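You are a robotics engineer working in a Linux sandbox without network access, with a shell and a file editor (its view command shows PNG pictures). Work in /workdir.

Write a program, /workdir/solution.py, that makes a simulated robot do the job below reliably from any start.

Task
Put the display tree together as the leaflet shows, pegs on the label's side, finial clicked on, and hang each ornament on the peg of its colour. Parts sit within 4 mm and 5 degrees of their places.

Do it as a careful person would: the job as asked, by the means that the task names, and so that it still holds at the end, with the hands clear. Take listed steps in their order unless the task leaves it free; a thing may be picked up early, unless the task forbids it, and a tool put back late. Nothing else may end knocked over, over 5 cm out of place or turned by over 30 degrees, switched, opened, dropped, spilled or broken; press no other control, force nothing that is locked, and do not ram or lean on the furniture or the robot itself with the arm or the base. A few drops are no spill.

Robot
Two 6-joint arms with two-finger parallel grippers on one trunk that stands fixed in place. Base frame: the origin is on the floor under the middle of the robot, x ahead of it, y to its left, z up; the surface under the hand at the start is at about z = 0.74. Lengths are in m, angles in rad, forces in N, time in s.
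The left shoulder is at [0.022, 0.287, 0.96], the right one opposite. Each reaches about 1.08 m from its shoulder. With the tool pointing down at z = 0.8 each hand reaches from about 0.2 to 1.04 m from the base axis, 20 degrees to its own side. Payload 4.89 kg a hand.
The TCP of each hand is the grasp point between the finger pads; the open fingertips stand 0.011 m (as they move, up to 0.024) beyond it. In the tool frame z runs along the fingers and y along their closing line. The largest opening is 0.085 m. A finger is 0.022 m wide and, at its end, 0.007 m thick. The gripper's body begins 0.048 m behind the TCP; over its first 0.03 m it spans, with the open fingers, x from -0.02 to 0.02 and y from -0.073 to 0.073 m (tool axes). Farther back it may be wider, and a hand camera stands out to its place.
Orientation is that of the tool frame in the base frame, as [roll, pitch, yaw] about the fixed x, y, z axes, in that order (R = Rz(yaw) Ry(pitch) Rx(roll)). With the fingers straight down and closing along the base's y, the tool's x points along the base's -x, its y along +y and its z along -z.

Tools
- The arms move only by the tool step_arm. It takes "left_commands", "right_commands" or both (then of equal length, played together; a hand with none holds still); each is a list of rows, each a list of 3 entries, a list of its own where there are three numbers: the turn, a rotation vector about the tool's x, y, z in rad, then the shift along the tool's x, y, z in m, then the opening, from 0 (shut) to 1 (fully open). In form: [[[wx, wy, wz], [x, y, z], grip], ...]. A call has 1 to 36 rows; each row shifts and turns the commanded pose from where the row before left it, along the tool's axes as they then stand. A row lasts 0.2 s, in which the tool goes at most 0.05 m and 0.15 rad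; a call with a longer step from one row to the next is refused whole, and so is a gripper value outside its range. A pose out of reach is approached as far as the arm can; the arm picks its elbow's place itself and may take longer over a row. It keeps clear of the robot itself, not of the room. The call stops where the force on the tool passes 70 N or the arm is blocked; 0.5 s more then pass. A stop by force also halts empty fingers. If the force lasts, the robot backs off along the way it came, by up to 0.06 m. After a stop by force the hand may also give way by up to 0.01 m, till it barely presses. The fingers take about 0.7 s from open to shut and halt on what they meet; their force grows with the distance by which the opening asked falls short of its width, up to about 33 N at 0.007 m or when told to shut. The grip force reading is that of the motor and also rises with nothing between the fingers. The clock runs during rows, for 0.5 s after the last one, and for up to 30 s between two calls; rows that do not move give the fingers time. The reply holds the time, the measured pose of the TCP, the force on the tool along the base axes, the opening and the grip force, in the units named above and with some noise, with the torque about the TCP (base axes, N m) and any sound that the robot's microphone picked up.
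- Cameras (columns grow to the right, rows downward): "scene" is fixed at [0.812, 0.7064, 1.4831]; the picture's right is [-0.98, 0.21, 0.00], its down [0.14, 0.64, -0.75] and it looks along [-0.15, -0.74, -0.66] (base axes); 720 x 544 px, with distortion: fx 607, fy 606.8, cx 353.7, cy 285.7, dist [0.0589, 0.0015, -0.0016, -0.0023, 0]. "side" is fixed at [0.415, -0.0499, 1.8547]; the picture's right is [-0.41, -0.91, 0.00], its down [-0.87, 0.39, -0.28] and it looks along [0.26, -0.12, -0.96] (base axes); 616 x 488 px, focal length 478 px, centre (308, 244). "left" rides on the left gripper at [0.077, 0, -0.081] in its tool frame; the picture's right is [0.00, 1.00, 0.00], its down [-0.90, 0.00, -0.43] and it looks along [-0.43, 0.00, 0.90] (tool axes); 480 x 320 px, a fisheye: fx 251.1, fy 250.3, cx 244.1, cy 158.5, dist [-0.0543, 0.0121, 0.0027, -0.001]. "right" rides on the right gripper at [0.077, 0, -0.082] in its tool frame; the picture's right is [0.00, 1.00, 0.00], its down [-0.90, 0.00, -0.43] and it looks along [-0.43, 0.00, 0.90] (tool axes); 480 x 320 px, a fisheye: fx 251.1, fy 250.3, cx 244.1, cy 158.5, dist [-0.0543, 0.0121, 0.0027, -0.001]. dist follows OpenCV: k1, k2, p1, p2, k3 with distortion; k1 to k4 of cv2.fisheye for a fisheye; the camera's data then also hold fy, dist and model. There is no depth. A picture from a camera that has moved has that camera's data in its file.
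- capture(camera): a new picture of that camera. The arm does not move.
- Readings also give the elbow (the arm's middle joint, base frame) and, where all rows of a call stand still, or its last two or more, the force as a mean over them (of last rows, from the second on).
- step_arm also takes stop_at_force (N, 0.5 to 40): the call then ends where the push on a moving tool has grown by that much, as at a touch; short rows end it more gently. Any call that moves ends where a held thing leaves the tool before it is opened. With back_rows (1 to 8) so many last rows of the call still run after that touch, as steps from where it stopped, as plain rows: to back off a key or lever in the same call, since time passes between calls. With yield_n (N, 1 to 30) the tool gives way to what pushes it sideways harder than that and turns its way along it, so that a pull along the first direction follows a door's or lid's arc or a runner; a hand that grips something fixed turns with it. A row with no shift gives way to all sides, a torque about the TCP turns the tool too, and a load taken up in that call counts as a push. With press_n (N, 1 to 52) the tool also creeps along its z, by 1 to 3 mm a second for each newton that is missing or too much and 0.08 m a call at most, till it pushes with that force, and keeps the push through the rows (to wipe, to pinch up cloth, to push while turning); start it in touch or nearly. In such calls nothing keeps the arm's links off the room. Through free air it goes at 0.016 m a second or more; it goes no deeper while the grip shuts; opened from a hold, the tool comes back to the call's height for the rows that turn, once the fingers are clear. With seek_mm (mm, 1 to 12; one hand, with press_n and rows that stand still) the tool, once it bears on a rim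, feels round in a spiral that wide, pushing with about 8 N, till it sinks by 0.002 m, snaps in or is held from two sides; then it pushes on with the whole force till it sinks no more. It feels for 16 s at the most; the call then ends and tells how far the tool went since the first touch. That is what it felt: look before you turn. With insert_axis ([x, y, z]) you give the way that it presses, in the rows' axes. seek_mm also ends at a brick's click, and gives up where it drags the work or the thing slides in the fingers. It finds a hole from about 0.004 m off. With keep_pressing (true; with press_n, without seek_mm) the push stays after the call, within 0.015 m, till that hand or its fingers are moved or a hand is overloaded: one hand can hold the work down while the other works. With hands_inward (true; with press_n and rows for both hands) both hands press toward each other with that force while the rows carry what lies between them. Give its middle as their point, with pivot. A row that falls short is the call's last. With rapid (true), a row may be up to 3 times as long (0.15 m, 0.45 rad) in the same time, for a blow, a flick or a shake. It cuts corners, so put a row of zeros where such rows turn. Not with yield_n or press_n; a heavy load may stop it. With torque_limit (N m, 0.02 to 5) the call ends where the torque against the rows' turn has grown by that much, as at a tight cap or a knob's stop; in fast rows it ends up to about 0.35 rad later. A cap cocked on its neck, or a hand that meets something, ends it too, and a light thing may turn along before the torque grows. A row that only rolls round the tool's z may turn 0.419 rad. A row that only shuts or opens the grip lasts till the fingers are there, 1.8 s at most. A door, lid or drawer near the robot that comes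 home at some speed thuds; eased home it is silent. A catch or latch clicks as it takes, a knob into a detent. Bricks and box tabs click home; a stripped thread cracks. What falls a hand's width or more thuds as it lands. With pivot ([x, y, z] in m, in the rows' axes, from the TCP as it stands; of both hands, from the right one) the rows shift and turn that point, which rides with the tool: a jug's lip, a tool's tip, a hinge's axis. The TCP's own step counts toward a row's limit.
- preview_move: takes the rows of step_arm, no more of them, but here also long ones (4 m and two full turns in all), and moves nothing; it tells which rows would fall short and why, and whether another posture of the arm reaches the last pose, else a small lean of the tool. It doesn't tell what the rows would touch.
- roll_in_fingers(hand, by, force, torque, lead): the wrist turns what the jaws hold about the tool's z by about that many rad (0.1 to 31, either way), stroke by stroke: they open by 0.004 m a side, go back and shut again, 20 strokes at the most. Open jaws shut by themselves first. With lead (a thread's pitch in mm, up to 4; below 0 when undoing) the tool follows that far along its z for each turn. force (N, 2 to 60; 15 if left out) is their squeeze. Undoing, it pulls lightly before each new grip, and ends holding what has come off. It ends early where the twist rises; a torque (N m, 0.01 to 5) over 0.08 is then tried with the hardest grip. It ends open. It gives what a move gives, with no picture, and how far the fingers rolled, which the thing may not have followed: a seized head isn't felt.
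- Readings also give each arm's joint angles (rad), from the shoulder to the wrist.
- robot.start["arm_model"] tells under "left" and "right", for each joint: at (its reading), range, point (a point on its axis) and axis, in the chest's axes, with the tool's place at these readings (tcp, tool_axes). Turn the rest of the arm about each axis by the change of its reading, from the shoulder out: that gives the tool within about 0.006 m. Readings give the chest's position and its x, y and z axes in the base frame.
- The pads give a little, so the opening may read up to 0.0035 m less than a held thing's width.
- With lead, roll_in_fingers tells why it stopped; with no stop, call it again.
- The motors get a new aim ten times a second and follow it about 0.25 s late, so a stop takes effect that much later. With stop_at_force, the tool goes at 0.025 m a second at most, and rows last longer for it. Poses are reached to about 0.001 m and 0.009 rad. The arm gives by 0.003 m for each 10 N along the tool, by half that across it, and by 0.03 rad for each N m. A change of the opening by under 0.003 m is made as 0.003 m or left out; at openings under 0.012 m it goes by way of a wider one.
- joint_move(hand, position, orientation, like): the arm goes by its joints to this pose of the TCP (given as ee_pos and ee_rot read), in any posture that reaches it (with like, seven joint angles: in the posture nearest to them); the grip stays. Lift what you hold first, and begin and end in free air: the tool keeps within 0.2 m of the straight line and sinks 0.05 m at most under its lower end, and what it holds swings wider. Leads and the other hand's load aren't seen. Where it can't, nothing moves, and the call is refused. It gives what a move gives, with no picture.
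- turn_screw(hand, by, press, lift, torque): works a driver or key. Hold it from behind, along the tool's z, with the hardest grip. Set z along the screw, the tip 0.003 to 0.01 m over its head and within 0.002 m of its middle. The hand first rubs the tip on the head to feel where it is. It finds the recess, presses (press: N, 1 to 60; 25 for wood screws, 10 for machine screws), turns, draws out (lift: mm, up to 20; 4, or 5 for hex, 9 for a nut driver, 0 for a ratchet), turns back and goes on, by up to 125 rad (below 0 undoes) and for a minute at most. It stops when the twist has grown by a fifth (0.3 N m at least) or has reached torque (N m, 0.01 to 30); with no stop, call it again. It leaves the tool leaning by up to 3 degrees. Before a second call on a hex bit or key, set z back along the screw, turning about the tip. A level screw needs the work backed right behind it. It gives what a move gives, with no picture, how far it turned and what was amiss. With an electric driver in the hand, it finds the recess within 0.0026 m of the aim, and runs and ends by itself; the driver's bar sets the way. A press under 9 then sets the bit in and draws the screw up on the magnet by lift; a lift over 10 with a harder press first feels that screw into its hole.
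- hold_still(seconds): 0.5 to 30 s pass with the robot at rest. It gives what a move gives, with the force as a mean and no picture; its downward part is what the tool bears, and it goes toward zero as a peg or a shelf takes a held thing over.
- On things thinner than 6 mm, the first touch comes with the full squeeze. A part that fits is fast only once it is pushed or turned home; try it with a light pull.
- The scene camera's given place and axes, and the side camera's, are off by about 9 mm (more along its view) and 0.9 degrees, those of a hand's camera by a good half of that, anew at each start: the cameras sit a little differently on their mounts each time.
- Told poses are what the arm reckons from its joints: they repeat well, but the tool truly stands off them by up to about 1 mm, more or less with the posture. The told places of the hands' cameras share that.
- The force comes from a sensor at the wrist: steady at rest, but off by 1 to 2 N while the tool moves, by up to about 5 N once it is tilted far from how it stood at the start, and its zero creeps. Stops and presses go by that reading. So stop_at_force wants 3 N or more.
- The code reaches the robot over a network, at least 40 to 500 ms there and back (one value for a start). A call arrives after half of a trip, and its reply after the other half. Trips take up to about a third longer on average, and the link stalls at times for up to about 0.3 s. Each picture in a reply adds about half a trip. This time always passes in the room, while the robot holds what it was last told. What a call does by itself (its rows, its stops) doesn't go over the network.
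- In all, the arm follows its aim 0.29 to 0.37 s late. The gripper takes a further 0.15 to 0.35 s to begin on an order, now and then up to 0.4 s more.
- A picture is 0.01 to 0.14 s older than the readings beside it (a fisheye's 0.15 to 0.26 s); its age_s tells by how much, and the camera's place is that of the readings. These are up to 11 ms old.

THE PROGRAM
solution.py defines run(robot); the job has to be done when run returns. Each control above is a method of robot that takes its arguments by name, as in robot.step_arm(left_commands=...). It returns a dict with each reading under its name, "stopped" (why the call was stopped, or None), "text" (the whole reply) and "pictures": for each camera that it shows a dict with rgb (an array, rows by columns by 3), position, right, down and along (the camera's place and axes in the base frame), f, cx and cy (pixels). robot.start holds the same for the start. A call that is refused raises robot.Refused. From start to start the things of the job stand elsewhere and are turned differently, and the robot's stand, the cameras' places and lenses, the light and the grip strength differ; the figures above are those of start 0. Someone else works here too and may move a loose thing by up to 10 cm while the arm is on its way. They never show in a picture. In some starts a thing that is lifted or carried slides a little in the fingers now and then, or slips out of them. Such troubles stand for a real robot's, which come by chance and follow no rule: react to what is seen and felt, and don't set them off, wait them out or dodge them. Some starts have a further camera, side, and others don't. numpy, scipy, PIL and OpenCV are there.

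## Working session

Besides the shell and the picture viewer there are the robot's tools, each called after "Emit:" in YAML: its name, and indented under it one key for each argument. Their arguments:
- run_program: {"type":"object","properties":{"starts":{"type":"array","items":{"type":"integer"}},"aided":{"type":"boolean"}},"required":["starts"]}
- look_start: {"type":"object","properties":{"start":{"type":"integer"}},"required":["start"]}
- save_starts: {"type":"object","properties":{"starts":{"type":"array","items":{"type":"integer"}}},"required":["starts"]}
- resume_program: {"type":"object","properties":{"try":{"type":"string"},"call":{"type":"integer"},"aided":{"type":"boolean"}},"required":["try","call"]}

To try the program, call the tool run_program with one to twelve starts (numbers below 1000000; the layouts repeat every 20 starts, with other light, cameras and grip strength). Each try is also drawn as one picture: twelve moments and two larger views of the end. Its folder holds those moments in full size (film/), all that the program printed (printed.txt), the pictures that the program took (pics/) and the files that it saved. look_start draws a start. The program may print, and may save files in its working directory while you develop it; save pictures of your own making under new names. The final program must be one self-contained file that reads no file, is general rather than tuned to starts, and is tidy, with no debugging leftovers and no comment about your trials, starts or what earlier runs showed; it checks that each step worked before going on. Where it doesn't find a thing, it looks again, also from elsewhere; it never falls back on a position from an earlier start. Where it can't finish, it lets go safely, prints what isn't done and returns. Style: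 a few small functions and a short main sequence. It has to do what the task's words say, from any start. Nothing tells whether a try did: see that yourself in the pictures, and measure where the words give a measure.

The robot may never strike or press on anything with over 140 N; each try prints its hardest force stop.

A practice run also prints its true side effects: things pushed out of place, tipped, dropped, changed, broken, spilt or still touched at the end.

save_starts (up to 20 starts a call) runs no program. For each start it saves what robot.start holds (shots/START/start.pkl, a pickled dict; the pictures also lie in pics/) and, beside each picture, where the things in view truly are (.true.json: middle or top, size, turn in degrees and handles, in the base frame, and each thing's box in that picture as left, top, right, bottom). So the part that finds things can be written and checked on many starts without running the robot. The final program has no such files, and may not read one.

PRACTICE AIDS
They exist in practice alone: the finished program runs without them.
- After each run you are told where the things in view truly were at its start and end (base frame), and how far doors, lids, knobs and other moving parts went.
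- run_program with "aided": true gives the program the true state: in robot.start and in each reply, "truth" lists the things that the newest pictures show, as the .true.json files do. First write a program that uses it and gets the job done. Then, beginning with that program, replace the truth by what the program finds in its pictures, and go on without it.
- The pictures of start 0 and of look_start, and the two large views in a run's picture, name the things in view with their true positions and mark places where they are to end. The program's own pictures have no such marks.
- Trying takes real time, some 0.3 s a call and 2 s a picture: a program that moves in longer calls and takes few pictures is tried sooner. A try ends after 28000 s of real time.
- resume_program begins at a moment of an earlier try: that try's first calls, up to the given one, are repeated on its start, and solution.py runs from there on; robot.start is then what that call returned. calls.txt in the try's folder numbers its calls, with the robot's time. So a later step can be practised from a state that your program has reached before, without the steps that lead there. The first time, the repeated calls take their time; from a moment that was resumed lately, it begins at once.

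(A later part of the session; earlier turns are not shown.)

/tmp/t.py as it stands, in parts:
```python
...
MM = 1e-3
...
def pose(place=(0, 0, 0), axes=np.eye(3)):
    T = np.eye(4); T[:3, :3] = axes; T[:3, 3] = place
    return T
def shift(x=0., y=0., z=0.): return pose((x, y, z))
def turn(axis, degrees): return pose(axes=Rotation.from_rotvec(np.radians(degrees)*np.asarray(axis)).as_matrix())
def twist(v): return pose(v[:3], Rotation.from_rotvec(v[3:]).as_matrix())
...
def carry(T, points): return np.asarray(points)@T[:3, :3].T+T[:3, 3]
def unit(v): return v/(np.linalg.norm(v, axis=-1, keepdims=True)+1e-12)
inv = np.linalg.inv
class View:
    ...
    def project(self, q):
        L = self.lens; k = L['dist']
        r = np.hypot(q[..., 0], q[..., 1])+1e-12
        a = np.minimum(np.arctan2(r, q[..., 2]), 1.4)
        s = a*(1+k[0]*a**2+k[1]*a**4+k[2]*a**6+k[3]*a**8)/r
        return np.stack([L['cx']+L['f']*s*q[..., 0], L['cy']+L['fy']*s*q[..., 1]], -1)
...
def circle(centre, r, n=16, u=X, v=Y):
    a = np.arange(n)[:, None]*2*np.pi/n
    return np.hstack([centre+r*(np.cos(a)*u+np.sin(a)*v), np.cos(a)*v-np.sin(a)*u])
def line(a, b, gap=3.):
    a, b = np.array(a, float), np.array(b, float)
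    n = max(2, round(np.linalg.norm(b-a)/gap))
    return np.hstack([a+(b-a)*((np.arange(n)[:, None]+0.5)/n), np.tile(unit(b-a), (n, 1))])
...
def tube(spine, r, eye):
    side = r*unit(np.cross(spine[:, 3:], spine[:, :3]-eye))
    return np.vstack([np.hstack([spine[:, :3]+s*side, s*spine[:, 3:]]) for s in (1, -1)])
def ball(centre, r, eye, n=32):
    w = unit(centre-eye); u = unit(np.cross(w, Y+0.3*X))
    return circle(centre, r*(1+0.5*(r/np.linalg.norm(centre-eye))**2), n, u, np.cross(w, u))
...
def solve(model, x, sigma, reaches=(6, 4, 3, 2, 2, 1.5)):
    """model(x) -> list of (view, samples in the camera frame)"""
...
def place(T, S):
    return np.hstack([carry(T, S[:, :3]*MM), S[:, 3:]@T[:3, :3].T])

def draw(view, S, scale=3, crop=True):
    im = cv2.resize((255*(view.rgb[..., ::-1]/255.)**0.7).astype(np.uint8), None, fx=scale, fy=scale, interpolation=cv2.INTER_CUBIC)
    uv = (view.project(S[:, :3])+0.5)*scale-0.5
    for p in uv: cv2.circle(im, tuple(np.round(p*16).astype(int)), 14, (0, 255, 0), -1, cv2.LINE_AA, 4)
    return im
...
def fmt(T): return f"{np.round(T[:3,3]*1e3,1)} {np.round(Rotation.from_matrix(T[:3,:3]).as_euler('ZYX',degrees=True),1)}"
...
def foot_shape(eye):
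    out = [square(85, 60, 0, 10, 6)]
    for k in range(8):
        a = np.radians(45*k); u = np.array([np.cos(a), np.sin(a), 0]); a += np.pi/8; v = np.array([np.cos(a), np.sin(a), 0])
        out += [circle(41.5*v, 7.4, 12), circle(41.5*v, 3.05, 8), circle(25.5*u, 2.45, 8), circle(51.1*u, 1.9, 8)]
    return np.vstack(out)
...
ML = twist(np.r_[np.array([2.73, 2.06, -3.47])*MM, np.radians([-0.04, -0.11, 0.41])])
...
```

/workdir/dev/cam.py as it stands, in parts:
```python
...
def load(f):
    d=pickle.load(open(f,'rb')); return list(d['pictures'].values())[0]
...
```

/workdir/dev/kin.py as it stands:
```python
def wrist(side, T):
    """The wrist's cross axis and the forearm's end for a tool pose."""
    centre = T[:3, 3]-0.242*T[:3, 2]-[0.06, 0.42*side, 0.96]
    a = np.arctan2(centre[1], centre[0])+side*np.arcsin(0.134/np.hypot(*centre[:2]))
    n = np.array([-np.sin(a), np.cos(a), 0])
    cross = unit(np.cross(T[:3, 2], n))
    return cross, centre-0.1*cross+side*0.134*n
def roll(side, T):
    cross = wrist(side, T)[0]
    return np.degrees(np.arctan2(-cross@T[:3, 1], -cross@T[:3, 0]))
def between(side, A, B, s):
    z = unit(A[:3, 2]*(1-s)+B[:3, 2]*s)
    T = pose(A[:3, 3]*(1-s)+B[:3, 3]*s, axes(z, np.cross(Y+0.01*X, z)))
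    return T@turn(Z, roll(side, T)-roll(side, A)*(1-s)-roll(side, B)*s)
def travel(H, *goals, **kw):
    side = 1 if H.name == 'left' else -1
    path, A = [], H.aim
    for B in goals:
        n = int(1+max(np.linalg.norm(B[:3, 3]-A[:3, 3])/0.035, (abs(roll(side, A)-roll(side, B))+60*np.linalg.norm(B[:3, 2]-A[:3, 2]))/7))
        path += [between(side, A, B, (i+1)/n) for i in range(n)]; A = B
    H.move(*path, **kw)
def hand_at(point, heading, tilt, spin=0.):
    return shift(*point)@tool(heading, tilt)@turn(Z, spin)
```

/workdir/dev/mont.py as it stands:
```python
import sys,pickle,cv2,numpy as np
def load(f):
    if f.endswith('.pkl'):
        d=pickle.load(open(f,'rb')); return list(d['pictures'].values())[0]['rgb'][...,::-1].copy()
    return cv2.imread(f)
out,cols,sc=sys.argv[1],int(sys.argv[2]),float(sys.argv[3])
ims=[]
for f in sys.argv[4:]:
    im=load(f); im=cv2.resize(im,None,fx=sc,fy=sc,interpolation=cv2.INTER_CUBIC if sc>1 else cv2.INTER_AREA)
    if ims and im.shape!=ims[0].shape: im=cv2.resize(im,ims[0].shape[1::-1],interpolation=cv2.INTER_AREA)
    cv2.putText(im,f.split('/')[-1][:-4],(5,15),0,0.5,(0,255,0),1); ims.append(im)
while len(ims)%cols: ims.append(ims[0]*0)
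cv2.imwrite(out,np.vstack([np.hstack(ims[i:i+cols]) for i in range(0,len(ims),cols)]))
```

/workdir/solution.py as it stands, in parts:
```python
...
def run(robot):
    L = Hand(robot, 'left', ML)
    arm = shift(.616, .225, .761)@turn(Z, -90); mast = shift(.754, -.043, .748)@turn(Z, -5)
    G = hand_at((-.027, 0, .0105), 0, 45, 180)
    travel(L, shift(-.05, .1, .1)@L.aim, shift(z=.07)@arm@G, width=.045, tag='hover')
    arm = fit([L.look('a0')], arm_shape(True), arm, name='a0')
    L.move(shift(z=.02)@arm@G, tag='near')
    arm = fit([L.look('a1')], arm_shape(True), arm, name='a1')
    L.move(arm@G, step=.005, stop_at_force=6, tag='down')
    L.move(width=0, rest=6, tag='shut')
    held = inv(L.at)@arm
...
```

Emit:
resume_program:
  try: "008_start1"
  call: 22
  aided: true

```text
start 1: the program ran to its end; ended at 99 s after 26 calls; force stops 0; side effects: none; picture: runs/009_start1/film.png
truly, at the start (base frame, m): tree foot middle [0.846, 0.052, 0.755], turned -96.0 degrees; stepped mast middle [0.7, 0.254, 0.755], turned -90.0 degrees; red ornament middle [0.546, -0.387, 0.749], turned -86.0 degrees; orange ornament middle [0.75, -0.197, 0.744], turned -5.0 degrees; yellow ornament middle [0.54, -0.306, 0.749], turned -82.0 degrees; green ornament middle [0.63, -0.227, 0.749], turned 136.0 degrees; long peg arm middle [0.616, 0.225, 0.753], turned -90.0 degrees; blue ornament middle [0.533, -0.227, 0.749], turned -87.0 degrees; purple ornament middle [0.552, -0.466, 0.749], turned -82.0 degrees; pink ornament middle [0.766, -0.403, 0.744], turned -105.0 degrees; short peg arm middle [0.542, 0.225, 0.753], turned -90.0 degrees; gold finial middle [0.7, 0.095, 0.761], turned 90.0 degrees; ornament tray middle [0.595, -0.343, 0.744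], turned -86.0 degrees; stick tray middle [0.62, 0.225, 0.744], turned -90.0 degrees; yellow fabric paint middle [0.61, 0.45, 0.779], turned -60.0 degrees
truly, at the end (base frame, m): tree foot middle [0.754, -0.043, 0.755], turned -5.0 degrees; stepped mast middle [0.754, -0.043, 0.86], turned 175.0 degrees; red ornament middle [0.546, -0.387, 0.749], turned -86.0 degrees; orange ornament middle [0.75, -0.197, 0.744], turned -5.0 degrees; yellow ornament middle [0.54, -0.306, 0.749], turned -82.0 degrees; green ornament middle [0.63, -0.227, 0.749], turned 136.0 degrees; long peg arm middle [0.611, 0.225, 0.753], turned -90.0 degrees; blue ornament middle [0.533, -0.227, 0.749], turned -87.0 degrees; purple ornament middle [0.552, -0.466, 0.749], turned -82.0 degrees; pink ornament middle [0.766, -0.403, 0.744], turned -105.0 degrees; short peg arm middle [0.542, 0.225, 0.753], turned -90.0 degrees; gold finial middle [0.7, 0.095, 0.761], turned 90.0 degrees; ornament tray middle [0.595, -0.343, 0.744], turned -86.0 degrees; stick tray middle [0.62, 0.225, 0.744], turned -90.0 degrees
```

```bash
cd /workdir/runs/009_start1 && cut -c1-330 log.txt; python ../../dev/mont.py ../../view/a.png 3 0.6 a0.png a1.png a2.png a3.png a3m.png a4m.png
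```

```text
hover [616.8 252.6 840.6] [ -90.5  -45.1 -179.8] off [-1.06 -0.8   0.21] [-0.13  0.09  0.33] F [0.  0.4 2.5] T [0.3, -0.09, -0.09] w 0.0451 q [-0.25  0.48  0.    1.98  2.2   0.82  1.22] []
  fit a0 [615.1 225.4 760.6] [-90.3   0.2   0. ] moved [-0.35 -0.89 -0.45] [ 0.    0.15 -0.31] q 0.12 rms 0.18
near [616.3 253.1 790.1] [ -90.6  -45.1 -179.8] off [-1.28 -1.04  0.18] [0.01 0.25 0.19] F [0.3 0.5 2.3] T [0.26, -0.04, -0.1] w 0.0451 q [-0.25  0.58  0.    1.99  2.32  0.82  1.21] []
  fit a1 [614.8 223.7 761. ] [-90.4   0.1   0. ] moved [ 1.66 -0.28  0.43] [ 0.   -0.08 -0.11] q 0.13 rms 0.19
down [616.4 252.5 783.9] [ -90.7  -45.1 -179.6] off [  7.45  -1.38 -10.07] [0.18 0.16 0.2 ] F [-0.4  0.8  3.6] T [0.23, -0.08, -0.11] w 0.0448 q [-0.25  0.59  0.    2.    2.34  0.82  1.21] ["stopped in row 4 (left hand): the force on the tool changed by as much as was asked; the commanded pose now lies on the row's line, as far 
shut [615.9 253.2 785.6] [-90.3 -44.9 179.9] off [ 0.71  0.5  -1.69] [-0.19 -0.17 -0.28] F [0.  2.1 7.3] T [0.21, -0.03, -0.12] w 0.0 q [-0.25  0.59  0.    1.99  2.33  0.82  1.22] []
lift [616.2 252.2 855.6] [-90.2 -44.8 179.9] off [-126.07    1.03  126.09] [-0.1  -0.29 -0.36] F [-0.1  0.9  1.7] T [0.15, -0.09, -0.11] w 0.0 q [-0.25  0.44  0.    1.97  2.17  0.82  1.22] ['stopped in row 3 (left hand): the held thing left the tool; the commanded pose is now the measured one']
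  fit a2 [615.  222.4 831. ] [-90.3   0.2   0. ] moved [ 0.38 -0.14  0.08] [0.   0.02 0.03] q 0.05 rms 0.27
held [-29.9   1.   24.5] [ 1.000e-01 -4.500e+01  1.799e+02]
beside [ 728.4   11.2 1026.5] [ -2.5 -44.7 178.2] off [ 5.   -0.92  0.75] [-0.03 -0.29 -1.7 ] F [-0.8  0.9  1.6] T [-0.01, 0.07, -0.15] w 0.0 q [ 0.46  0.52  0.    1.59  2.85  1.83 -2.84] []
  fit a3 [ 758.5    7.8 1001.8] [-3.8  0.5 -1.2] moved [ 0.5   0.13 -0.08] [-0.    0.24 -0.01] q 0.06 rms 0.22
held [-30.5   0.9  24.5] [ 1.000e-01 -4.520e+01  1.799e+02]
beside2 [ 724.3  -89.3 1024.5] [ -4.7 -45.2 179.9] off [ 1.19 -0.2  -0.29] [ 0.14 -0.04 -0.14] F [-0.6  1.   1.7] T [0.0, 0.09, -0.18] w 0.0 q [ 0.59  0.65  0.    1.37  2.74  1.92 -2.76] []
  fit a3m [748.  -41.9 748. ] [-5.   1.3 -0.2] moved [-6.08  0.55 -0.04] [-0.17  1.34 -0.02] q 0.42 rms 0.25
  fit a4m [750.1 -42.5 748.1] [-4.9  0.7  0.1] moved [-3.96  0.16  0.09] [0.1  0.66 0.12] q 0.36 rms 0.27
  fit a34m [747.9 -41.9 747.9] [-5.   1.5  0. ] moved [-6.19  0.52 -0.05] [ 0.    1.52 -0.04] q 0.36 rms 0.25
top [752.7 -41.7 947.9] [-5.   1.3 -0.2]
top [752.3 -43.  948.1] [-4.9  0.7  0.1]
top [753.2 -42.4 947.9] [-5.   1.5  0. ]
over [ 725.5  -38.5 1019.9] [ -4.6 -44.  179.9] off [ 1.08 -0.59 -0.05] [ 0.18  0.28 -0.26] F [-0.7 -0.1  1.8] T [0.09, 0.05, -0.06] w 0.0 q [ 0.53  0.58  0.    1.48  2.79  1.87 -2.81] []
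pin [ 725.6  -38.9 1004.2] [ -4.6 -44.  179.9] off [ 0.98 -0.2   0.83] [ 0.18  0.28 -0.26] F [-0.9  0.5  2.3] T [0.05, 0.1, -0.1] w 0.0 q [ 0.53  0.6   0.    1.5   2.82  1.87 -2.81] []
sec [724.8 -39.3 989.8] [ -4.6 -44.  179.9] off [1.13 0.27 0.15] [ 0.18  0.28 -0.26] F [-0.5  0.8  2.3] T [0.0, 0.17, -0.13] w 0.0 q [ 0.53  0.62  0.    1.51  2.85  1.87 -2.81] []
[ 1.0200e+00 -1.3000e-01  2.1685e+02] [-0.06 -0.28  0.31]
shoulder [724.  -39.1 960. ] [ -4.6 -44.  179.9] off [ 1.24  0.14 -0.  ] [ 0.18  0.28 -0.26] F [-0.6  0.8  2.4] T [0.0, 0.15, -0.13] w 0.0 q [ 0.53  0.66  0.    1.54  2.91  1.87 -2.81] []
[  1.     0.   187.04] [-0.06 -0.28  0.31]
seat [721.1 -39.5 889.8] [ -4.6 -44.  179.9] off [ 0.37  0.8  -0.53] [ 0.18  0.28 -0.26] F [-0.5  0.7  2.1] T [0.01, 0.14, -0.12] w 0.0 q [ 0.53  0.76  0.    1.58  3.05  1.87 -2.81] []
[ 1.0000e-02 -6.6000e-01  1.1678e+02] [-0.06 -0.28  0.31]
open [721.1 -39.5 889.9] [ -4.6 -44.  179.9] off [ 0.44  0.8  -0.6 ] [ 0.18  0.28 -0.26] F [-0.5  0.8  2.1] T [0.0, 0.14, -0.13] w 0.0451 q [ 0.53  0.76  0.    1.58  3.05  1.87 -2.81] []
{'name': 'long peg arm', 'centre': [0.611, 0.225, 0.753], 'size': [0.3, 0.059, 0.016], 'yaw': -90.0, 'tilt': 0, 'foot_top_z': [0.745, 0.761]} {'name': 'stepped mast', 'centre': [0.754, -0.043, 0.86], 'size': [0.02, 0.02, 0.223], 'yaw': 175.0, 'tilt': 0, 'foot_top_z': [0.748, 0.971]}
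back [666.1 -34.5 947.8] [ -4.7 -44.  179.9] off [ 0.54  0.67 -0.61] [ 0.1   0.28 -0.18] F [-0.6  0.6  1.4] T [0.02, 0.05, -0.13] w 0.0451 q [ 0.57  0.58  0.    1.7   3.    1.9  -2.78] []
```

View /workdir/view/a.png

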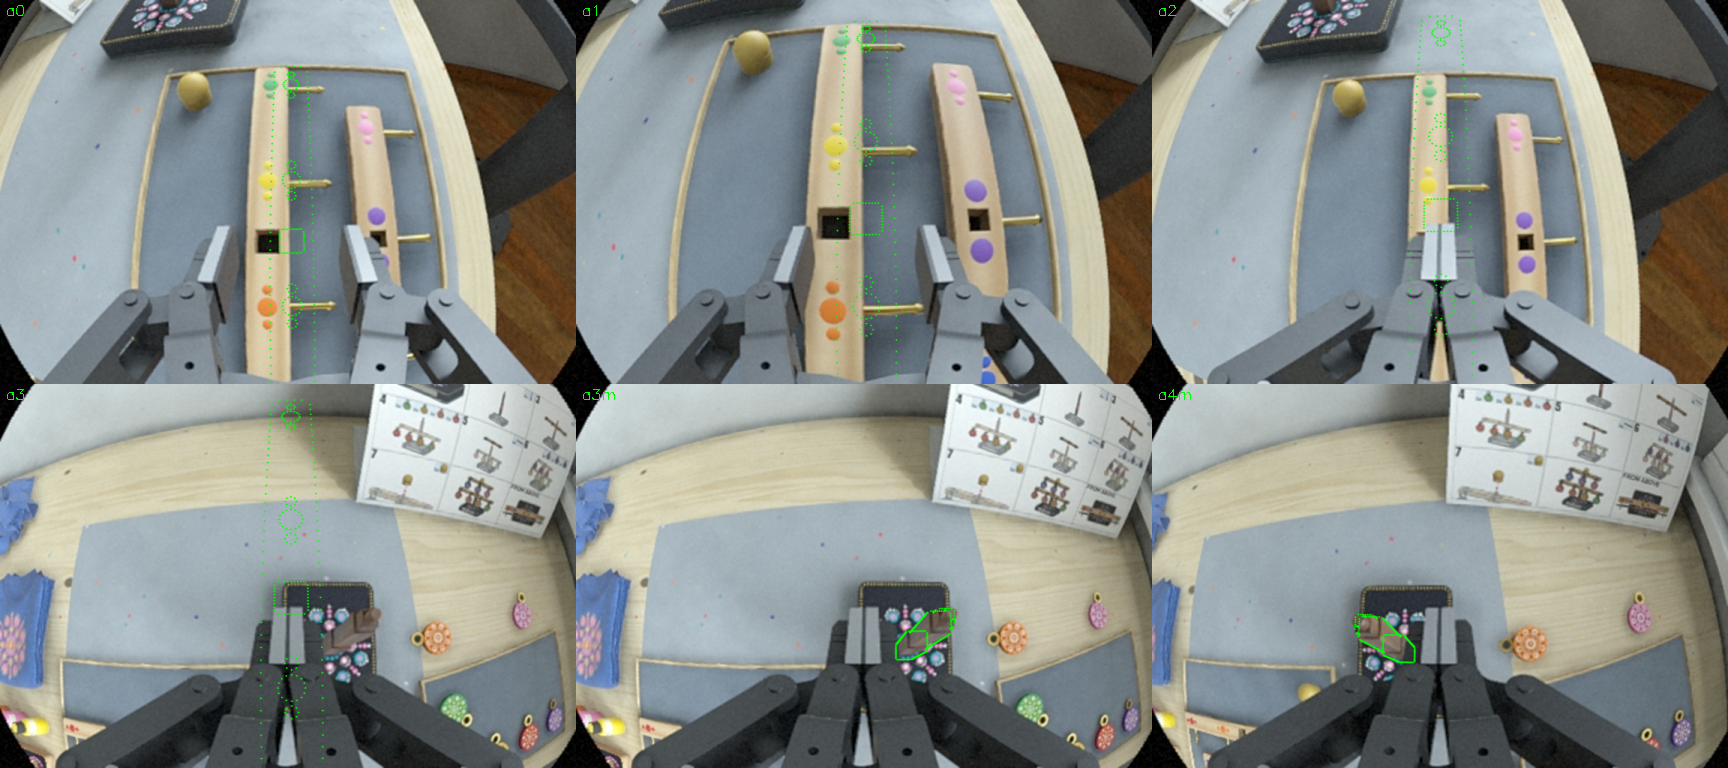

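```bash
cd /workdir && sed -i 's/arm = shift(.616, .225, .761)/arm = shift(.6315, .225, .761)/' solution.py && cp solution.py dev/exp_arm.py
```

```text
(no output)
```

Emit:
resume_program:
  try: "008_start1"
  call: 22
  aided: true

```text
start 1: the program ran to its end; ended at 100 s after 26 calls; force stops 0; side effects: none; picture: runs/010_start1/film.png
truly, at the start (base frame, m): tree foot middle [0.846, 0.052, 0.755], turned -96.0 degrees; stepped mast middle [0.7, 0.254, 0.755], turned -90.0 degrees; red ornament middle [0.546, -0.387, 0.749], turned -86.0 degrees; orange ornament middle [0.75, -0.197, 0.744], turned -5.0 degrees; yellow ornament middle [0.54, -0.306, 0.749], turned -82.0 degrees; green ornament middle [0.63, -0.227, 0.749], turned 136.0 degrees; long peg arm middle [0.616, 0.225, 0.753], turned -90.0 degrees; blue ornament middle [0.533, -0.227, 0.749], turned -87.0 degrees; purple ornament middle [0.552, -0.466, 0.749], turned -82.0 degrees; pink ornament middle [0.766, -0.403, 0.744], turned -105.0 degrees; short peg arm middle [0.542, 0.225, 0.753], turned -90.0 degrees; gold finial middle [0.7, 0.095, 0.761], turned 90.0 degrees; ornament tray middle [0.595, -0.343, 0.744], turned -86.0 degrees; stick tray middle [0.62, 0.225, 0.744], turned -90.0 degrees; yellow fabric paint middle [0.61, 0.45, 0.779], turned -60.0 degrees
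truly, at the end (base frame, m): tree foot middle [0.754, -0.043, 0.755], turned -5.0 degrees; stepped mast middle [0.754, -0.043, 0.86], turned 175.0 degrees; red ornament middle [0.546, -0.387, 0.749], turned -86.0 degrees; orange ornament middle [0.75, -0.197, 0.744], turned -5.0 degrees; yellow ornament middle [0.54, -0.306, 0.749], turned -82.0 degrees; green ornament middle [0.63, -0.227, 0.749], turned 136.0 degrees; long peg arm middle [0.753, -0.058, 0.861], turned -5.0 degrees; blue ornament middle [0.533, -0.227, 0.749], turned -87.0 degrees; purple ornament middle [0.552, -0.466, 0.749], turned -82.0 degrees; pink ornament middle [0.766, -0.403, 0.744], turned -105.0 degrees; short peg arm middle [0.542, 0.225, 0.753], turned -90.0 degrees; gold finial middle [0.7, 0.095, 0.761], turned 90.0 degrees; ornament tray middle [0.595, -0.343, 0.744], turned -86.0 degrees; stick tray middle [0.62, 0.225, 0.744], turned -90.0 degrees
```

```bash
cd /workdir/runs/010_start1 && cut -c1-230 log.txt; python ../../dev/mont.py ../../view/a.png 3 0.6 a2.png a3m.png a4m.png a5.pkl a7.pkl a8.pkl
```

```text
hover [632.9 252.5 840.1] [ -90.3  -45.1 -179.7] off [-1.34 -1.4   0.64] [0.11 0.09 0.21] F [0.  0.2 2.5] T [0.32, -0.09, -0.08] w 0.0451 q [-0.24  0.5   0.    1.93  2.2   0.81  1.23] []
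  fit a0 [630.9 226.  761.2] [-90.    0.1  -0. ] moved [-0.99 -0.55  0.2 ] [-0.02  0.14 -0.02] q 0.79 rms 0.16
near [630.3 253.  792.2] [-90.  -44.9 179.8] off [ 0.28  0.66 -0.33] [-0.19  0.06  0.01] F [0.2 0.6 2.3] T [0.25, -0.05, -0.1] w 0.0451 q [-0.24  0.6   0.    1.95  2.3   0.82  1.23] []
  fit a1 [630.8 226.  761.6] [-90.    0.3  -0. ] moved [ 0.01 -0.12  0.38] [-0.03  0.18  0.01] q 0.75 rms 0.19
down [630.6 253.1 772.9] [-90.  -44.8 179.8] off [ 0.35  0.24 -0.6 ] [-0.17  0.13  0.03] F [0.2 0.5 2.3] T [0.25, -0.08, -0.11] w 0.0451 q [-0.24  0.64  0.    1.95  2.35  0.82  1.23] []
shut [630.6 253.1 773.1] [-90.1 -44.7 179.9] off [ 0.49  0.24 -0.75] [-0.14  0.02  0.11] F [-0.2  1.   2.6] T [0.1, -0.09, -0.12] w 0.028 q [-0.24  0.64  0.    1.95  2.35  0.82  1.23] []
lift [ 630.9  252.4 1023.3] [-90.1 -44.6 179.9] off [ 1.13 -0.06 -0.4 ] [-0.14 -0.04  0.11] F [-0.1  0.7  0.6] T [0.2, -0.09, -0.09] w 0.028 q [-0.24  0.23  0.    1.74  1.74  0.82  1.24] []
  fit a2 [ 629.9  225.  1011.8] [-89.8   0.3  -0.1] moved [ 0.26 -1.19  0.09] [-0.02 -0.04  0.17] q 0.66 rms 0.19
held [-27.4   1.   11.3] [  -0.4  -45.  -180. ]
beside [ 732.3   11.4 1016.2] [ -1.7 -44.4 177.3] off [ 8.01 -1.5  -0.34] [-0.14 -0.51 -2.64] F [-1.1  1.   0.9] T [-0.01, 0.11, -0.17] w 0.028 q [ 0.45  0.53  0.    1.59  2.87  1.82 -2.84] []
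  fit a3 [ 758.8    9.7 1004.4] [-3.4  0.5 -2. ] moved [-0.81  1.26 -0.26] [-0.01 -0.08 -0.14] q 0.64 rms 0.20
held [-26.6  -0.3  11.6] [  -0.2  -44.9 -180. ]
beside2 [ 726.6  -90.2 1010.2] [  -5.5  -44.9 -179.9] off [-0.94 -0.69 -0.38] [-0.12  0.02  0.2 ] F [-1.   1.1  0.9] T [-0.01, 0.12, -0.17] w 0.028 q [ 0.59  0.67  0.    1.38  2.76  1.92 -2.78] []
  fit a3m [752.5 -43.5 747.9] [-5.  -0.1 -0.4] moved [-1.49 -0.68 -0.05] [-0.44 -0.12  0.02] q 0.12 rms 0.25
  fit a4m [753.1 -42.8 748.1] [-4.9 -0.3  0.1] moved [-0.96  0.09  0.08] [ 0.12 -0.34  0.12] q 0.16 rms 0.19
  fit a34m [752.5 -43.  748. ] [-5.  -0.  -0.2] moved [-1.46 -0.16 -0.01] [-0.16 -0.02  0.01] q 0.16 rms 0.23
top [752.2 -42.  947.9] [-5.  -0.1 -0.4]
top [751.8 -43.1 948.1] [-4.9 -0.3  0.1]
top [752.5 -42.5 948. ] [-5.  -0.  -0.2]
over [ 725.6  -39.9 1005.5] [  -5.5  -45.  -179.9] off [-0.35 -0.33 -0.24] [-0.01  0.11  0.32] F [-0.8  0.3  0.7] T [0.06, 0.09, -0.1] w 0.028 q [ 0.53  0.6   0.    1.51  2.84  1.87 -2.83] []
pin [726.1 -39.7 991.2] [  -5.5  -45.  -179.9] off [ 0.48 -0.62 -0.4 ] [-0.01  0.11  0.32] F [-0.6  0.6  1.3] T [0.04, 0.18, -0.11] w 0.028 q [ 0.53  0.62  0.    1.52  2.88  1.87 -2.83] []
sec [726.1 -40.4 975.8] [  -5.5  -45.  -179.9] off [ 0.24  0.03 -0.08] [-0.01  0.11  0.32] F [-0.2  0.8  1.3] T [0.02, 0.23, -0.15] w 0.028 q [ 0.53  0.64  0.    1.53  2.91  1.87 -2.83] []
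[ 1.4000e-01 -1.0000e-01  2.1628e+02] [ 0.21 -0.11 -0.23]
shoulder [726.4 -40.  946.1] [  -5.5  -45.  -179.9] off [ 0.63 -0.48 -0.11] [-0.01  0.11  0.32] F [-0.5  0.5  1.2] T [0.04, 0.21, -0.12] w 0.028 q [ 0.53  0.68  0.    1.55  2.96  1.87 -2.83] []
[  0.39   0.41 186.58] [ 0.21 -0.11 -0.23]
seat [726.6 -40.2 881.3] [ -5.3 -45.5 179.9] off [ 4.44 -0.48 -3.66] [-0.03  0.57  0.16] F [-0.9  0.8  3.2] T [0.03, 0.16, -0.14] w 0.028 q [ 0.53  0.78  0.    1.57  3.1   1.87 -2.83] ["stopped in row 20 (left hand): the force on 
[  0.68   0.43 121.99] [ 0.08 -0.57 -0.13]
open [726.6 -40.2 881.3] [ -5.3 -45.5 179.8] off [0. 0. 0.] [-0.11  0.    0.  ] F [-0.6  0.7  2.4] T [0.03, 0.16, -0.14] w 0.0448 q [ 0.53  0.78  0.    1.57  3.1   1.87 -2.83] []
{'name': 'long peg arm', 'centre': [0.753, -0.058, 0.861], 'size': [0.3, 0.059, 0.016], 'yaw': -5.0, 'tilt': 0, 'foot_top_z': [0.853, 0.869]} {'name': 'stepped mast', 'centre': [0.754, -0.043, 0.86], 'size': [0.02, 0.02, 0.223], '
back [669.9 -34.6 937.2] [ -5.3 -45.5 179.8] off [-0.07 -0.24  0.18] [-0.11  0.    0.  ] F [-0.5  0.9  1.7] T [0.01, 0.1, -0.18] w 0.0448 q [ 0.57  0.61  0.    1.71  3.06  1.9  -2.8 ] []
```

View /workdir/view/a.png

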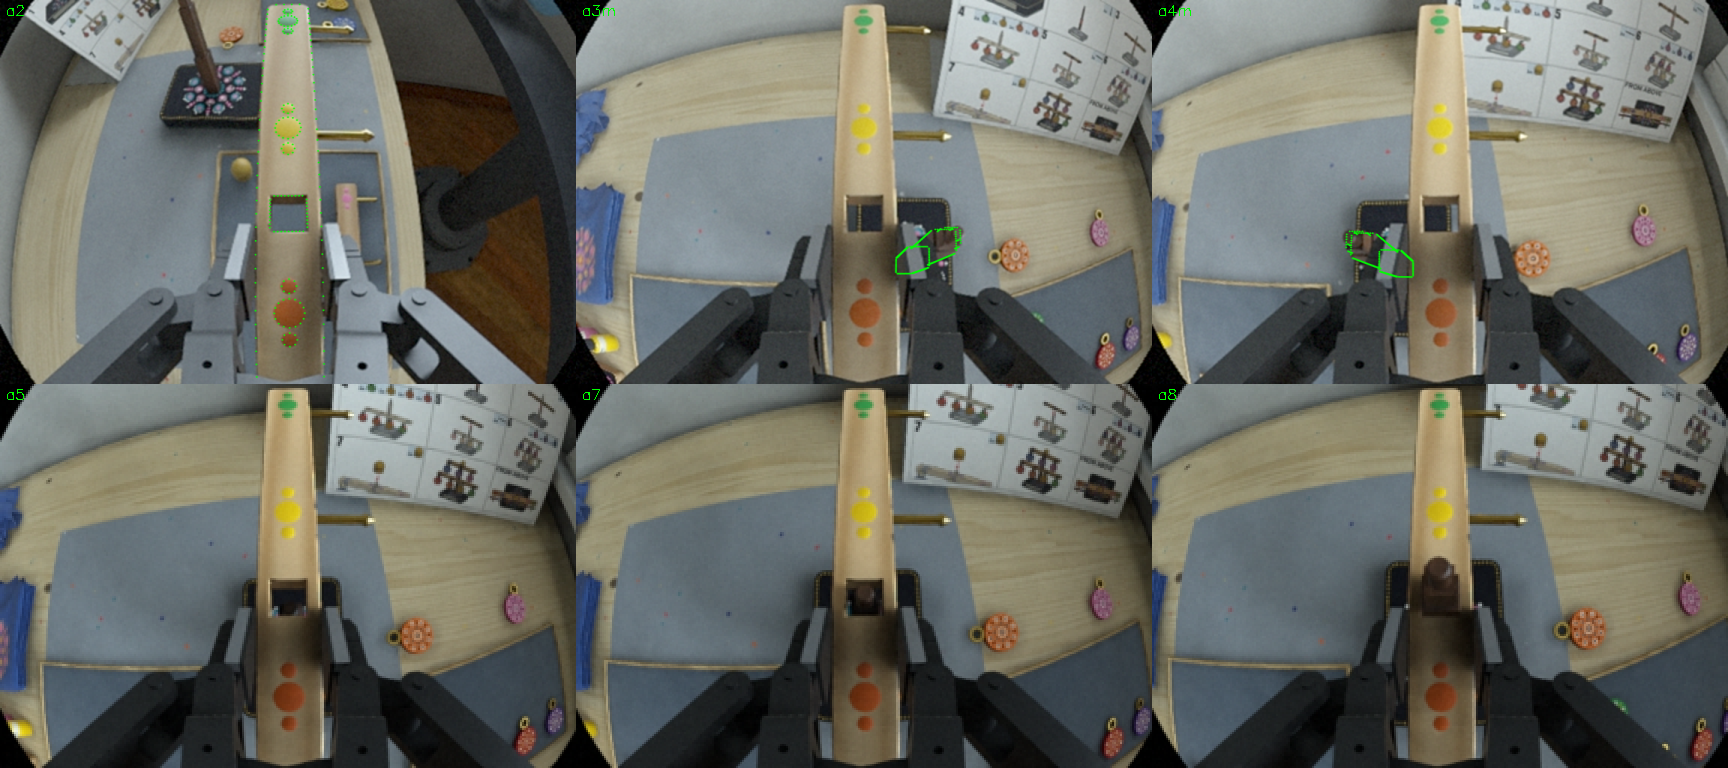

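```bash
cd /workdir && tail -3 runs/010_start1/calls.txt; python - <<'E'
import pickle,numpy as np,sys,cv2
sys.path.insert(0,'dev')
from cam import *
print(pickle.load(open('dev/geo2.pkl','rb')))
ims=[]
for n in 'green yellow orange red pink purple blue greenside'.split():
    p=load(f'runs/004_start1/{n}.pkl'); im=p['rgb'][60:260,140:340,::-1]
    ims.append(cv2.resize(im,None,fx=2,fy=2,interpolation=cv2.INTER_CUBIC))
cv2.imwrite('view/a.png',np.vstack([np.hstack(ims[:4]),np.hstack(ims[4:])]))
E
python dev/mont.py view/b.png 2 1.5 runs/003_start1/leafa1.pkl runs/003_start1/leafb1.pkl; tail -25 dev/geo2.py
```

```text
46 98.7 s step_arm
47 98.7 s capture
48 100.5 s step_arm
[ 2.73230459e-03  2.05720021e-03 -3.46575774e-03 -6.15424224e-04
 -1.97959644e-03  7.07632323e-03  1.25858740e-04 -5.77244029e-04
 -1.11747155e-04 -3.01255923e-03  3.15560774e-03  7.74957101e-03
  8.62800965e-04 -1.92505086e-03  3.70105675e-04  1.53089590e-02
  2.10771609e-03 -7.79202084e-03  3.74240307e-04 -1.23816691e-03
  1.68845027e-04  9.89381950e-03  3.20223635e-03 -7.79160161e-03
  4.77241657e-03 -6.72956028e-05  7.84074223e-04 -8.54871210e-04
 -8.42830934e-03  1.07507286e-02  4.15016979e+01  7.38929893e+00
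  3.04044349e+00  2.55183885e+01  2.45162698e+00  5.11404973e+01
  1.86042131e+00  8.49964426e+01  5.99969726e+01  8.60413988e+01
  8.62260872e+01  1.60501121e+01  6.23903194e+00  3.03069180e+00
  1.15928837e+01  1.49999479e+02  1.06999408e+02  1.39828308e+01
  7.93371144e+00  5.70764547e+00 -8.08605012e+00  5.16998180e+00
  2.22816174e+00  1.00784665e+01  7.87548717e+00  5.58125807e+00
  1.04751138e+02  1.96774486e+02  2.12866545e+02  2.22762814e+02
  3.80175372e+00]
AV=[View(load(f'runs/003_start1/st{i}.pkl')) for i in (0,1,2,3,7)]+[View(load(f'runs/003_start1/fin1.pkl')),View(load(f'runs/004_start1/armend.pkl'))]
MV=[View(load(f'runs/003_start1/st{i}.pkl')) for i in (0,4,5,6)]+[View(load(f'runs/003_start1/fin1.pkl'))]
T0=[shift(.8455,.0525,.77)@turn(Z,-96.3),shift(.6325,.2265,.761)@turn(Z,-89.6),shift(.558,.226,.761)@turn(Z,-89.6),shift(.6945,.366,.755)@turn(Z,-89.6)@turn(Y,90)@turn(Z,90)]
c=pickle.load(open('dev/cal1.pkl','rb'))['left'][:6]; c[2]-=0.007
def model(x,xe):
    g=dict(zip(keys,x[30:])); M=twist(x[:6]); T=[T0[i]@twist(x[6+6*i:12+6*i]) for i in range(4)]; out=[]
    for v in FV: out.append((v,place(inv(v.told@M)@T[0],foot(g))))
    for v in AV:
        for n in(0,1):
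            C=inv(v.told@M)@T[1+n]; out.append((v,place(C,np.vstack([arm(g,n),pegs(g,n,inv(C)[:3,3]/MM)]))))
    for v in MV:
        C=inv(v.told@M)@T[3]; out.append((v,place(C,mast(g,inv(C)[:3,3]/MM,inv(inv(v.told)@T0[3])[:3,3]/MM))))
    return out
x=np.r_[c,np.zeros(24),[G[k] for k in keys]]
sig=np.r_[[.005]*3,[.01]*3,[.005,.005,.002,.01,.01,.03]*4,[fixed.get(k,1e-3) for k in keys]]
x,q,rms=solve(model,x,sig,(8,6,4,3)); 
sig[30:]=[fixed.get(k,1) for k in keys]
x,q,rms=solve(model,x,sig,(4,3,2,2,1.5))
print(q,rms,np.round(x[:3]*1e3,2),np.round(np.degrees(x[3:6]),2))
for i in range(4):
    T=T0[i]@twist(x[6+6*i:12+6*i]); print(np.round(T[:3,3],4),np.round(Rotation.from_matrix(T[:3,:3]).as_rotvec(degrees=True),2))
print({k:round(float(v),2) for k,v in zip(keys,x[30:])})
pickle.dump(x,open('dev/geo2.pkl','wb'))
m=model(x,x)
cv2.imwrite('view/a.png',np.vstack([np.hstack([draw(m[14][0],np.vstack([m[14][1],m[15][1]]),2),draw(m[20][0],np.vstack([m[20][1],m[-1][1]]),2)]),np.hstack([draw(*m[-3],2),draw(*m[9],2)])]))
```

View /workdir/view/a.png

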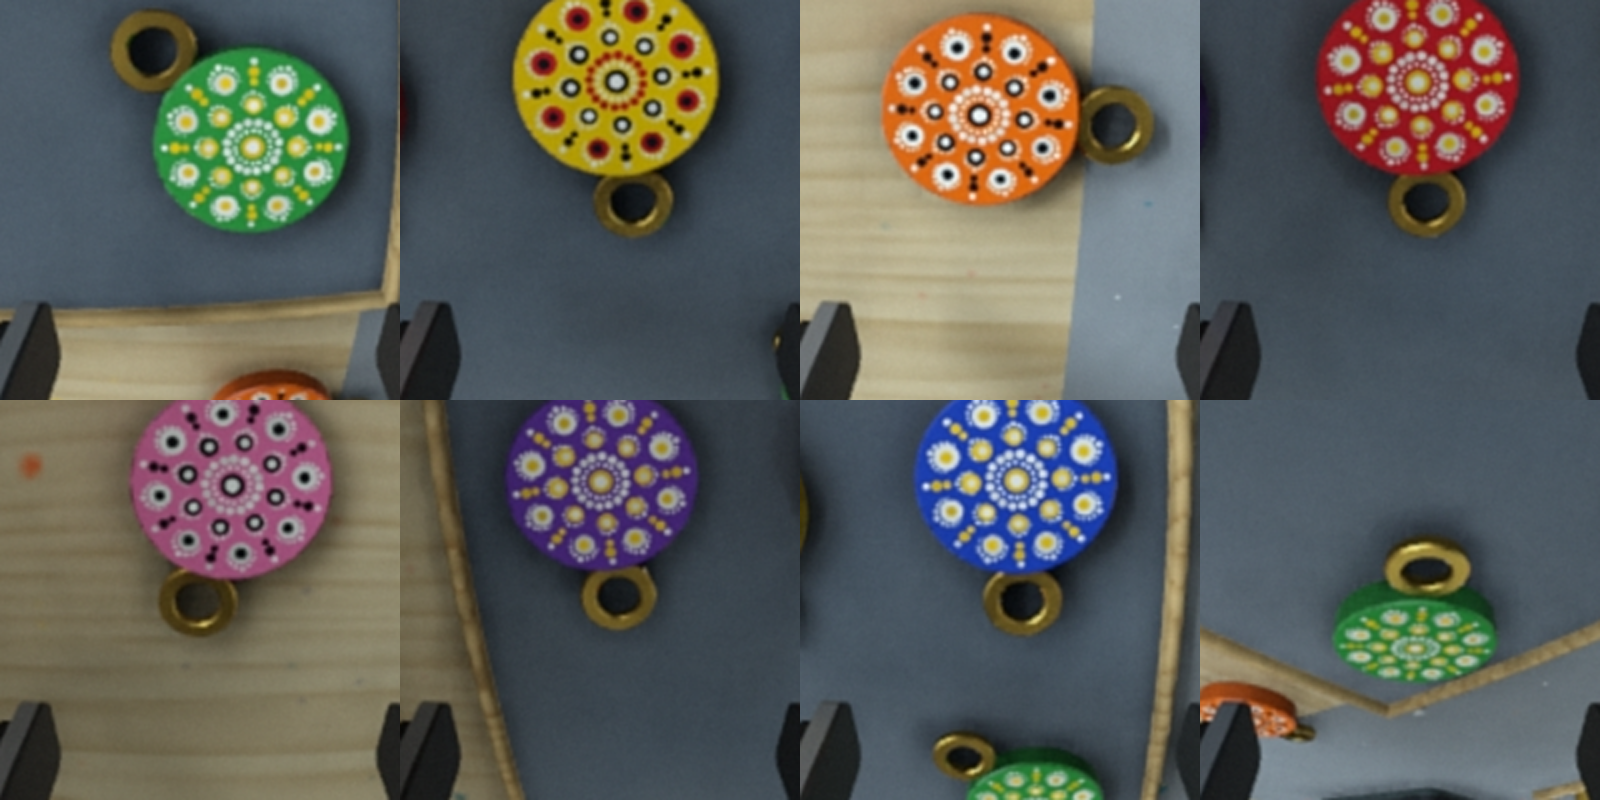

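View /workdir/view/b.png

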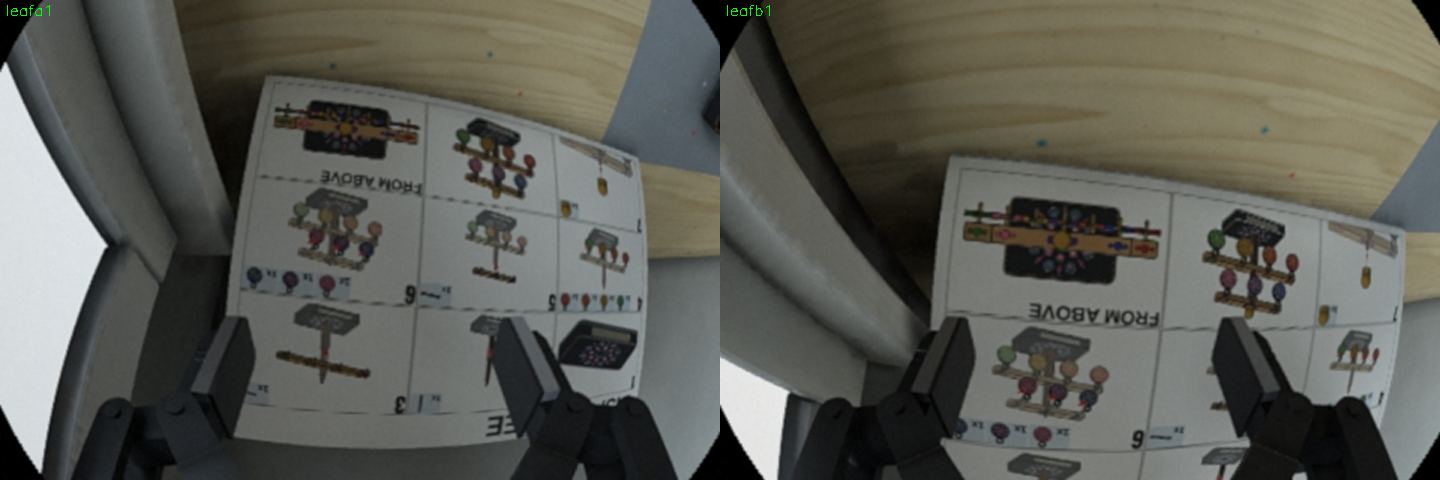

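```bash
cd /workdir && cat dev/vis.py dev/exp.py dev/kin.py > /tmp/t.py && cat >> /tmp/t.py <<'E'
import sys,os
os.chdir('/workdir')
def load(f): return list(pickle.load(open(f,'rb'))['pictures'].values())[0]
FV=[View(load(f'runs/004_start1/cal_right{i}.pkl')) for i in range(8)]
F0=shift(.8455,.0525,.77)@turn(Z,-96.3); S=foot_shape(None)
model=lambda x,_:[(v,place(inv(v.told@twist(x[:6]))@F0@twist(x[6:]),S)) for v in FV]
x,q,rms=solve(model,np.zeros(12),[.005]*3+[.01]*3+[.005,.005,.002,.01,.01,.03],(12,9,6,4,3,2,1.5))
print(q,rms,np.round(x[:3]*1e3,2),np.round(np.degrees(x[3:6]),2),fmt(F0@twist(x[6:])))
MR=twist(x[:6])
O={'green':(.630,-.227,.754,136),'yellow':(.54,-.306,.754,-82),'orange':(.75,-.197,.749,-5),'red':(.546,-.387,.754,-86),'pink':(.766,-.403,.749,-105),'purple':(.552,-.466,.754,-82),'blue':(.533,-.227,.754,-87)}
T0={n:shift(*o[:3])@turn(Z,o[3]+90)@shift(-.0095) for n,o in O.items()}
G=dict(R=24,ro=17,rd=2.2,ri=10.6,rid=1.7,rc=2.2,d=33,Ro=9.75,Ri=5.75,z=-4.5)
def orn(g):
    out=[circle(0*X,g['R'],48),circle(0*X,g['rc'],8),circle(g['d']*X+g['z']*Z,g['Ro'],24)[np.r_[:9,16:24]],circle(g['d']*X+g['z']*Z,g['Ri'],16)]
    for k in range(8):
        out+=[circle(g['ro']*turn(Z,45*k+22.5)[:3,0],g['rd'],8),circle(g['ri']*turn(Z,45*k)[:3,0],g['rid'],8)]
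    return np.vstack(out)
V={n:[View(load(f'runs/004_start1/{n}.pkl'),MR)] for n in O}; V['green'].append(View(load('runs/004_start1/greenside.pkl'),MR))
keys=list(G)
def model(x,_):
    g=dict(zip(keys,x[42:])); S=orn(g)
    return [(v,place(inv(v.pose)@T0[n]@twist(x[6*i:6*i+6]),S)) for i,n in enumerate(O) for v in V[n]]
x=np.r_[np.zeros(42),[G[k] for k in keys]]; sig=np.r_[[.003,.003,.001,.002,.002,.03]*7,[1e-3]*len(keys)]
x,q,rms=solve(model,x,sig,(6,4,3)); sig[42:]=1
x,q,rms=solve(model,x,sig,(3,2,2,1.5,1.5)); print(q,rms,{k:round(float(v),2) for k,v in zip(keys,x[42:])})
for i,n in enumerate(O): print(n,fmt(T0[n]@twist(x[6*i:6*i+6])))
ims=[draw(v,S,4)[160:960,560:1360][::2,::2] for v,S in model(x,x)]
cv2.imwrite('view/a.png',np.vstack([np.hstack(ims[:4]),np.hstack(ims[4:])]))
FV=[View(load(f),ML) for f in ('runs/003_start1/fin0.pkl','runs/003_start1/fin1.pkl','runs/004_start1/finside.pkl','runs/004_start1/armend.pkl')]
def fin(g,eye):
    a=circle(0*X,g[2],32); a=a[(a[:,:3]-eye)[:,:2]@eye[:2]>-eye[:2]@eye[:2]+0.3*g[2]*np.hypot(*eye[:2])]
    return a
def model(x,xe):
    out=[]
    for v in FV:
        C=inv(v.pose)@shift(.7+x[0],.095+x[1],.745); eye=inv(C)[:3,3]/MM; eye0=carry(inv(shift(.7+xe[0],.095+xe[1],.745)),v.pose[:3,3])/MM
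        h=unit(eye0*[1,1,0]); b=ball(x[2]*Z,x[3],eye); b0=ball(xe[2]*Z,xe[3],eye0); c=circle(x[5]*Z,x[4],32)
        parts=[b[b0[:,2]>xe[2]-4],c[circle(0*Z,1,32)[:,:3]@h>0.2]]
        if eye0[2]<2*np.hypot(*eye0[:2]): parts.append(tube(line((0,0,1),(0,0,7),1),x[4],eye))
        out.append((v,place(C,np.vstack(parts))))
    return out
x,q,rms=solve(model,[0,0,18.5,12.5,11,0],[.003,.003,2,1,1,.5],(6,4,3,2,1.5)); print(q,rms,x)
ims=[]
for v,S in model(x,x):
    c=v.project(S[:,:3]).mean(0)*4; im=np.pad(draw(v,S,4),((200,200),(200,200),(0,0))); ims.append(im[int(c[1]):int(c[1])+400,int(c[0]):int(c[0])+400])
cv2.imwrite('view/a.png',np.vstack([cv2.imread('view/a.png'),np.hstack(ims)]))
E
cd /tmp && python t.py
```

```text
0.36491048 0.255324338188908 [ -0.38   1.11 -13.03] [ 0.48 -0.3  -0.03] [845.7  50.5 772.1] [-95.8   0.3  -0.5]
0.26898083 0.24536182746289242 {'R': 24.02, 'ro': 17.19, 'rd': 2.02, 'ri': 11.06, 'rid': 1.73, 'rc': 2.23, 'd': 32.87, 'Ro': 9.96, 'Ri': 5.7, 'z': -4.39}
green [ 637.  -220.5  753.3] [-134.7   -0.    -0. ]
yellow [ 530.8 -308.1  753.4] [8.5 0.  0. ]
orange [ 748.9 -206.3  749.6] [85.3 -0.  -0. ]
red [ 536.8 -388.2  754.6] [ 4. -0.  0.]
pink [ 757.3 -400.7  749.2] [-15.2  -0.    0. ]
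purple [ 542.2 -466.6  753.9] [ 7.3 -0.   0. ]
blue [ 523.3 -227.5  754.4] [ 2. -0.  0.]
0.8436161 0.20093359105394495 [-8.48851384e-04  1.85362255e-04  1.74036285e+01  1.40677799e+01
  1.31982301e+01  2.97450752e-01]
```

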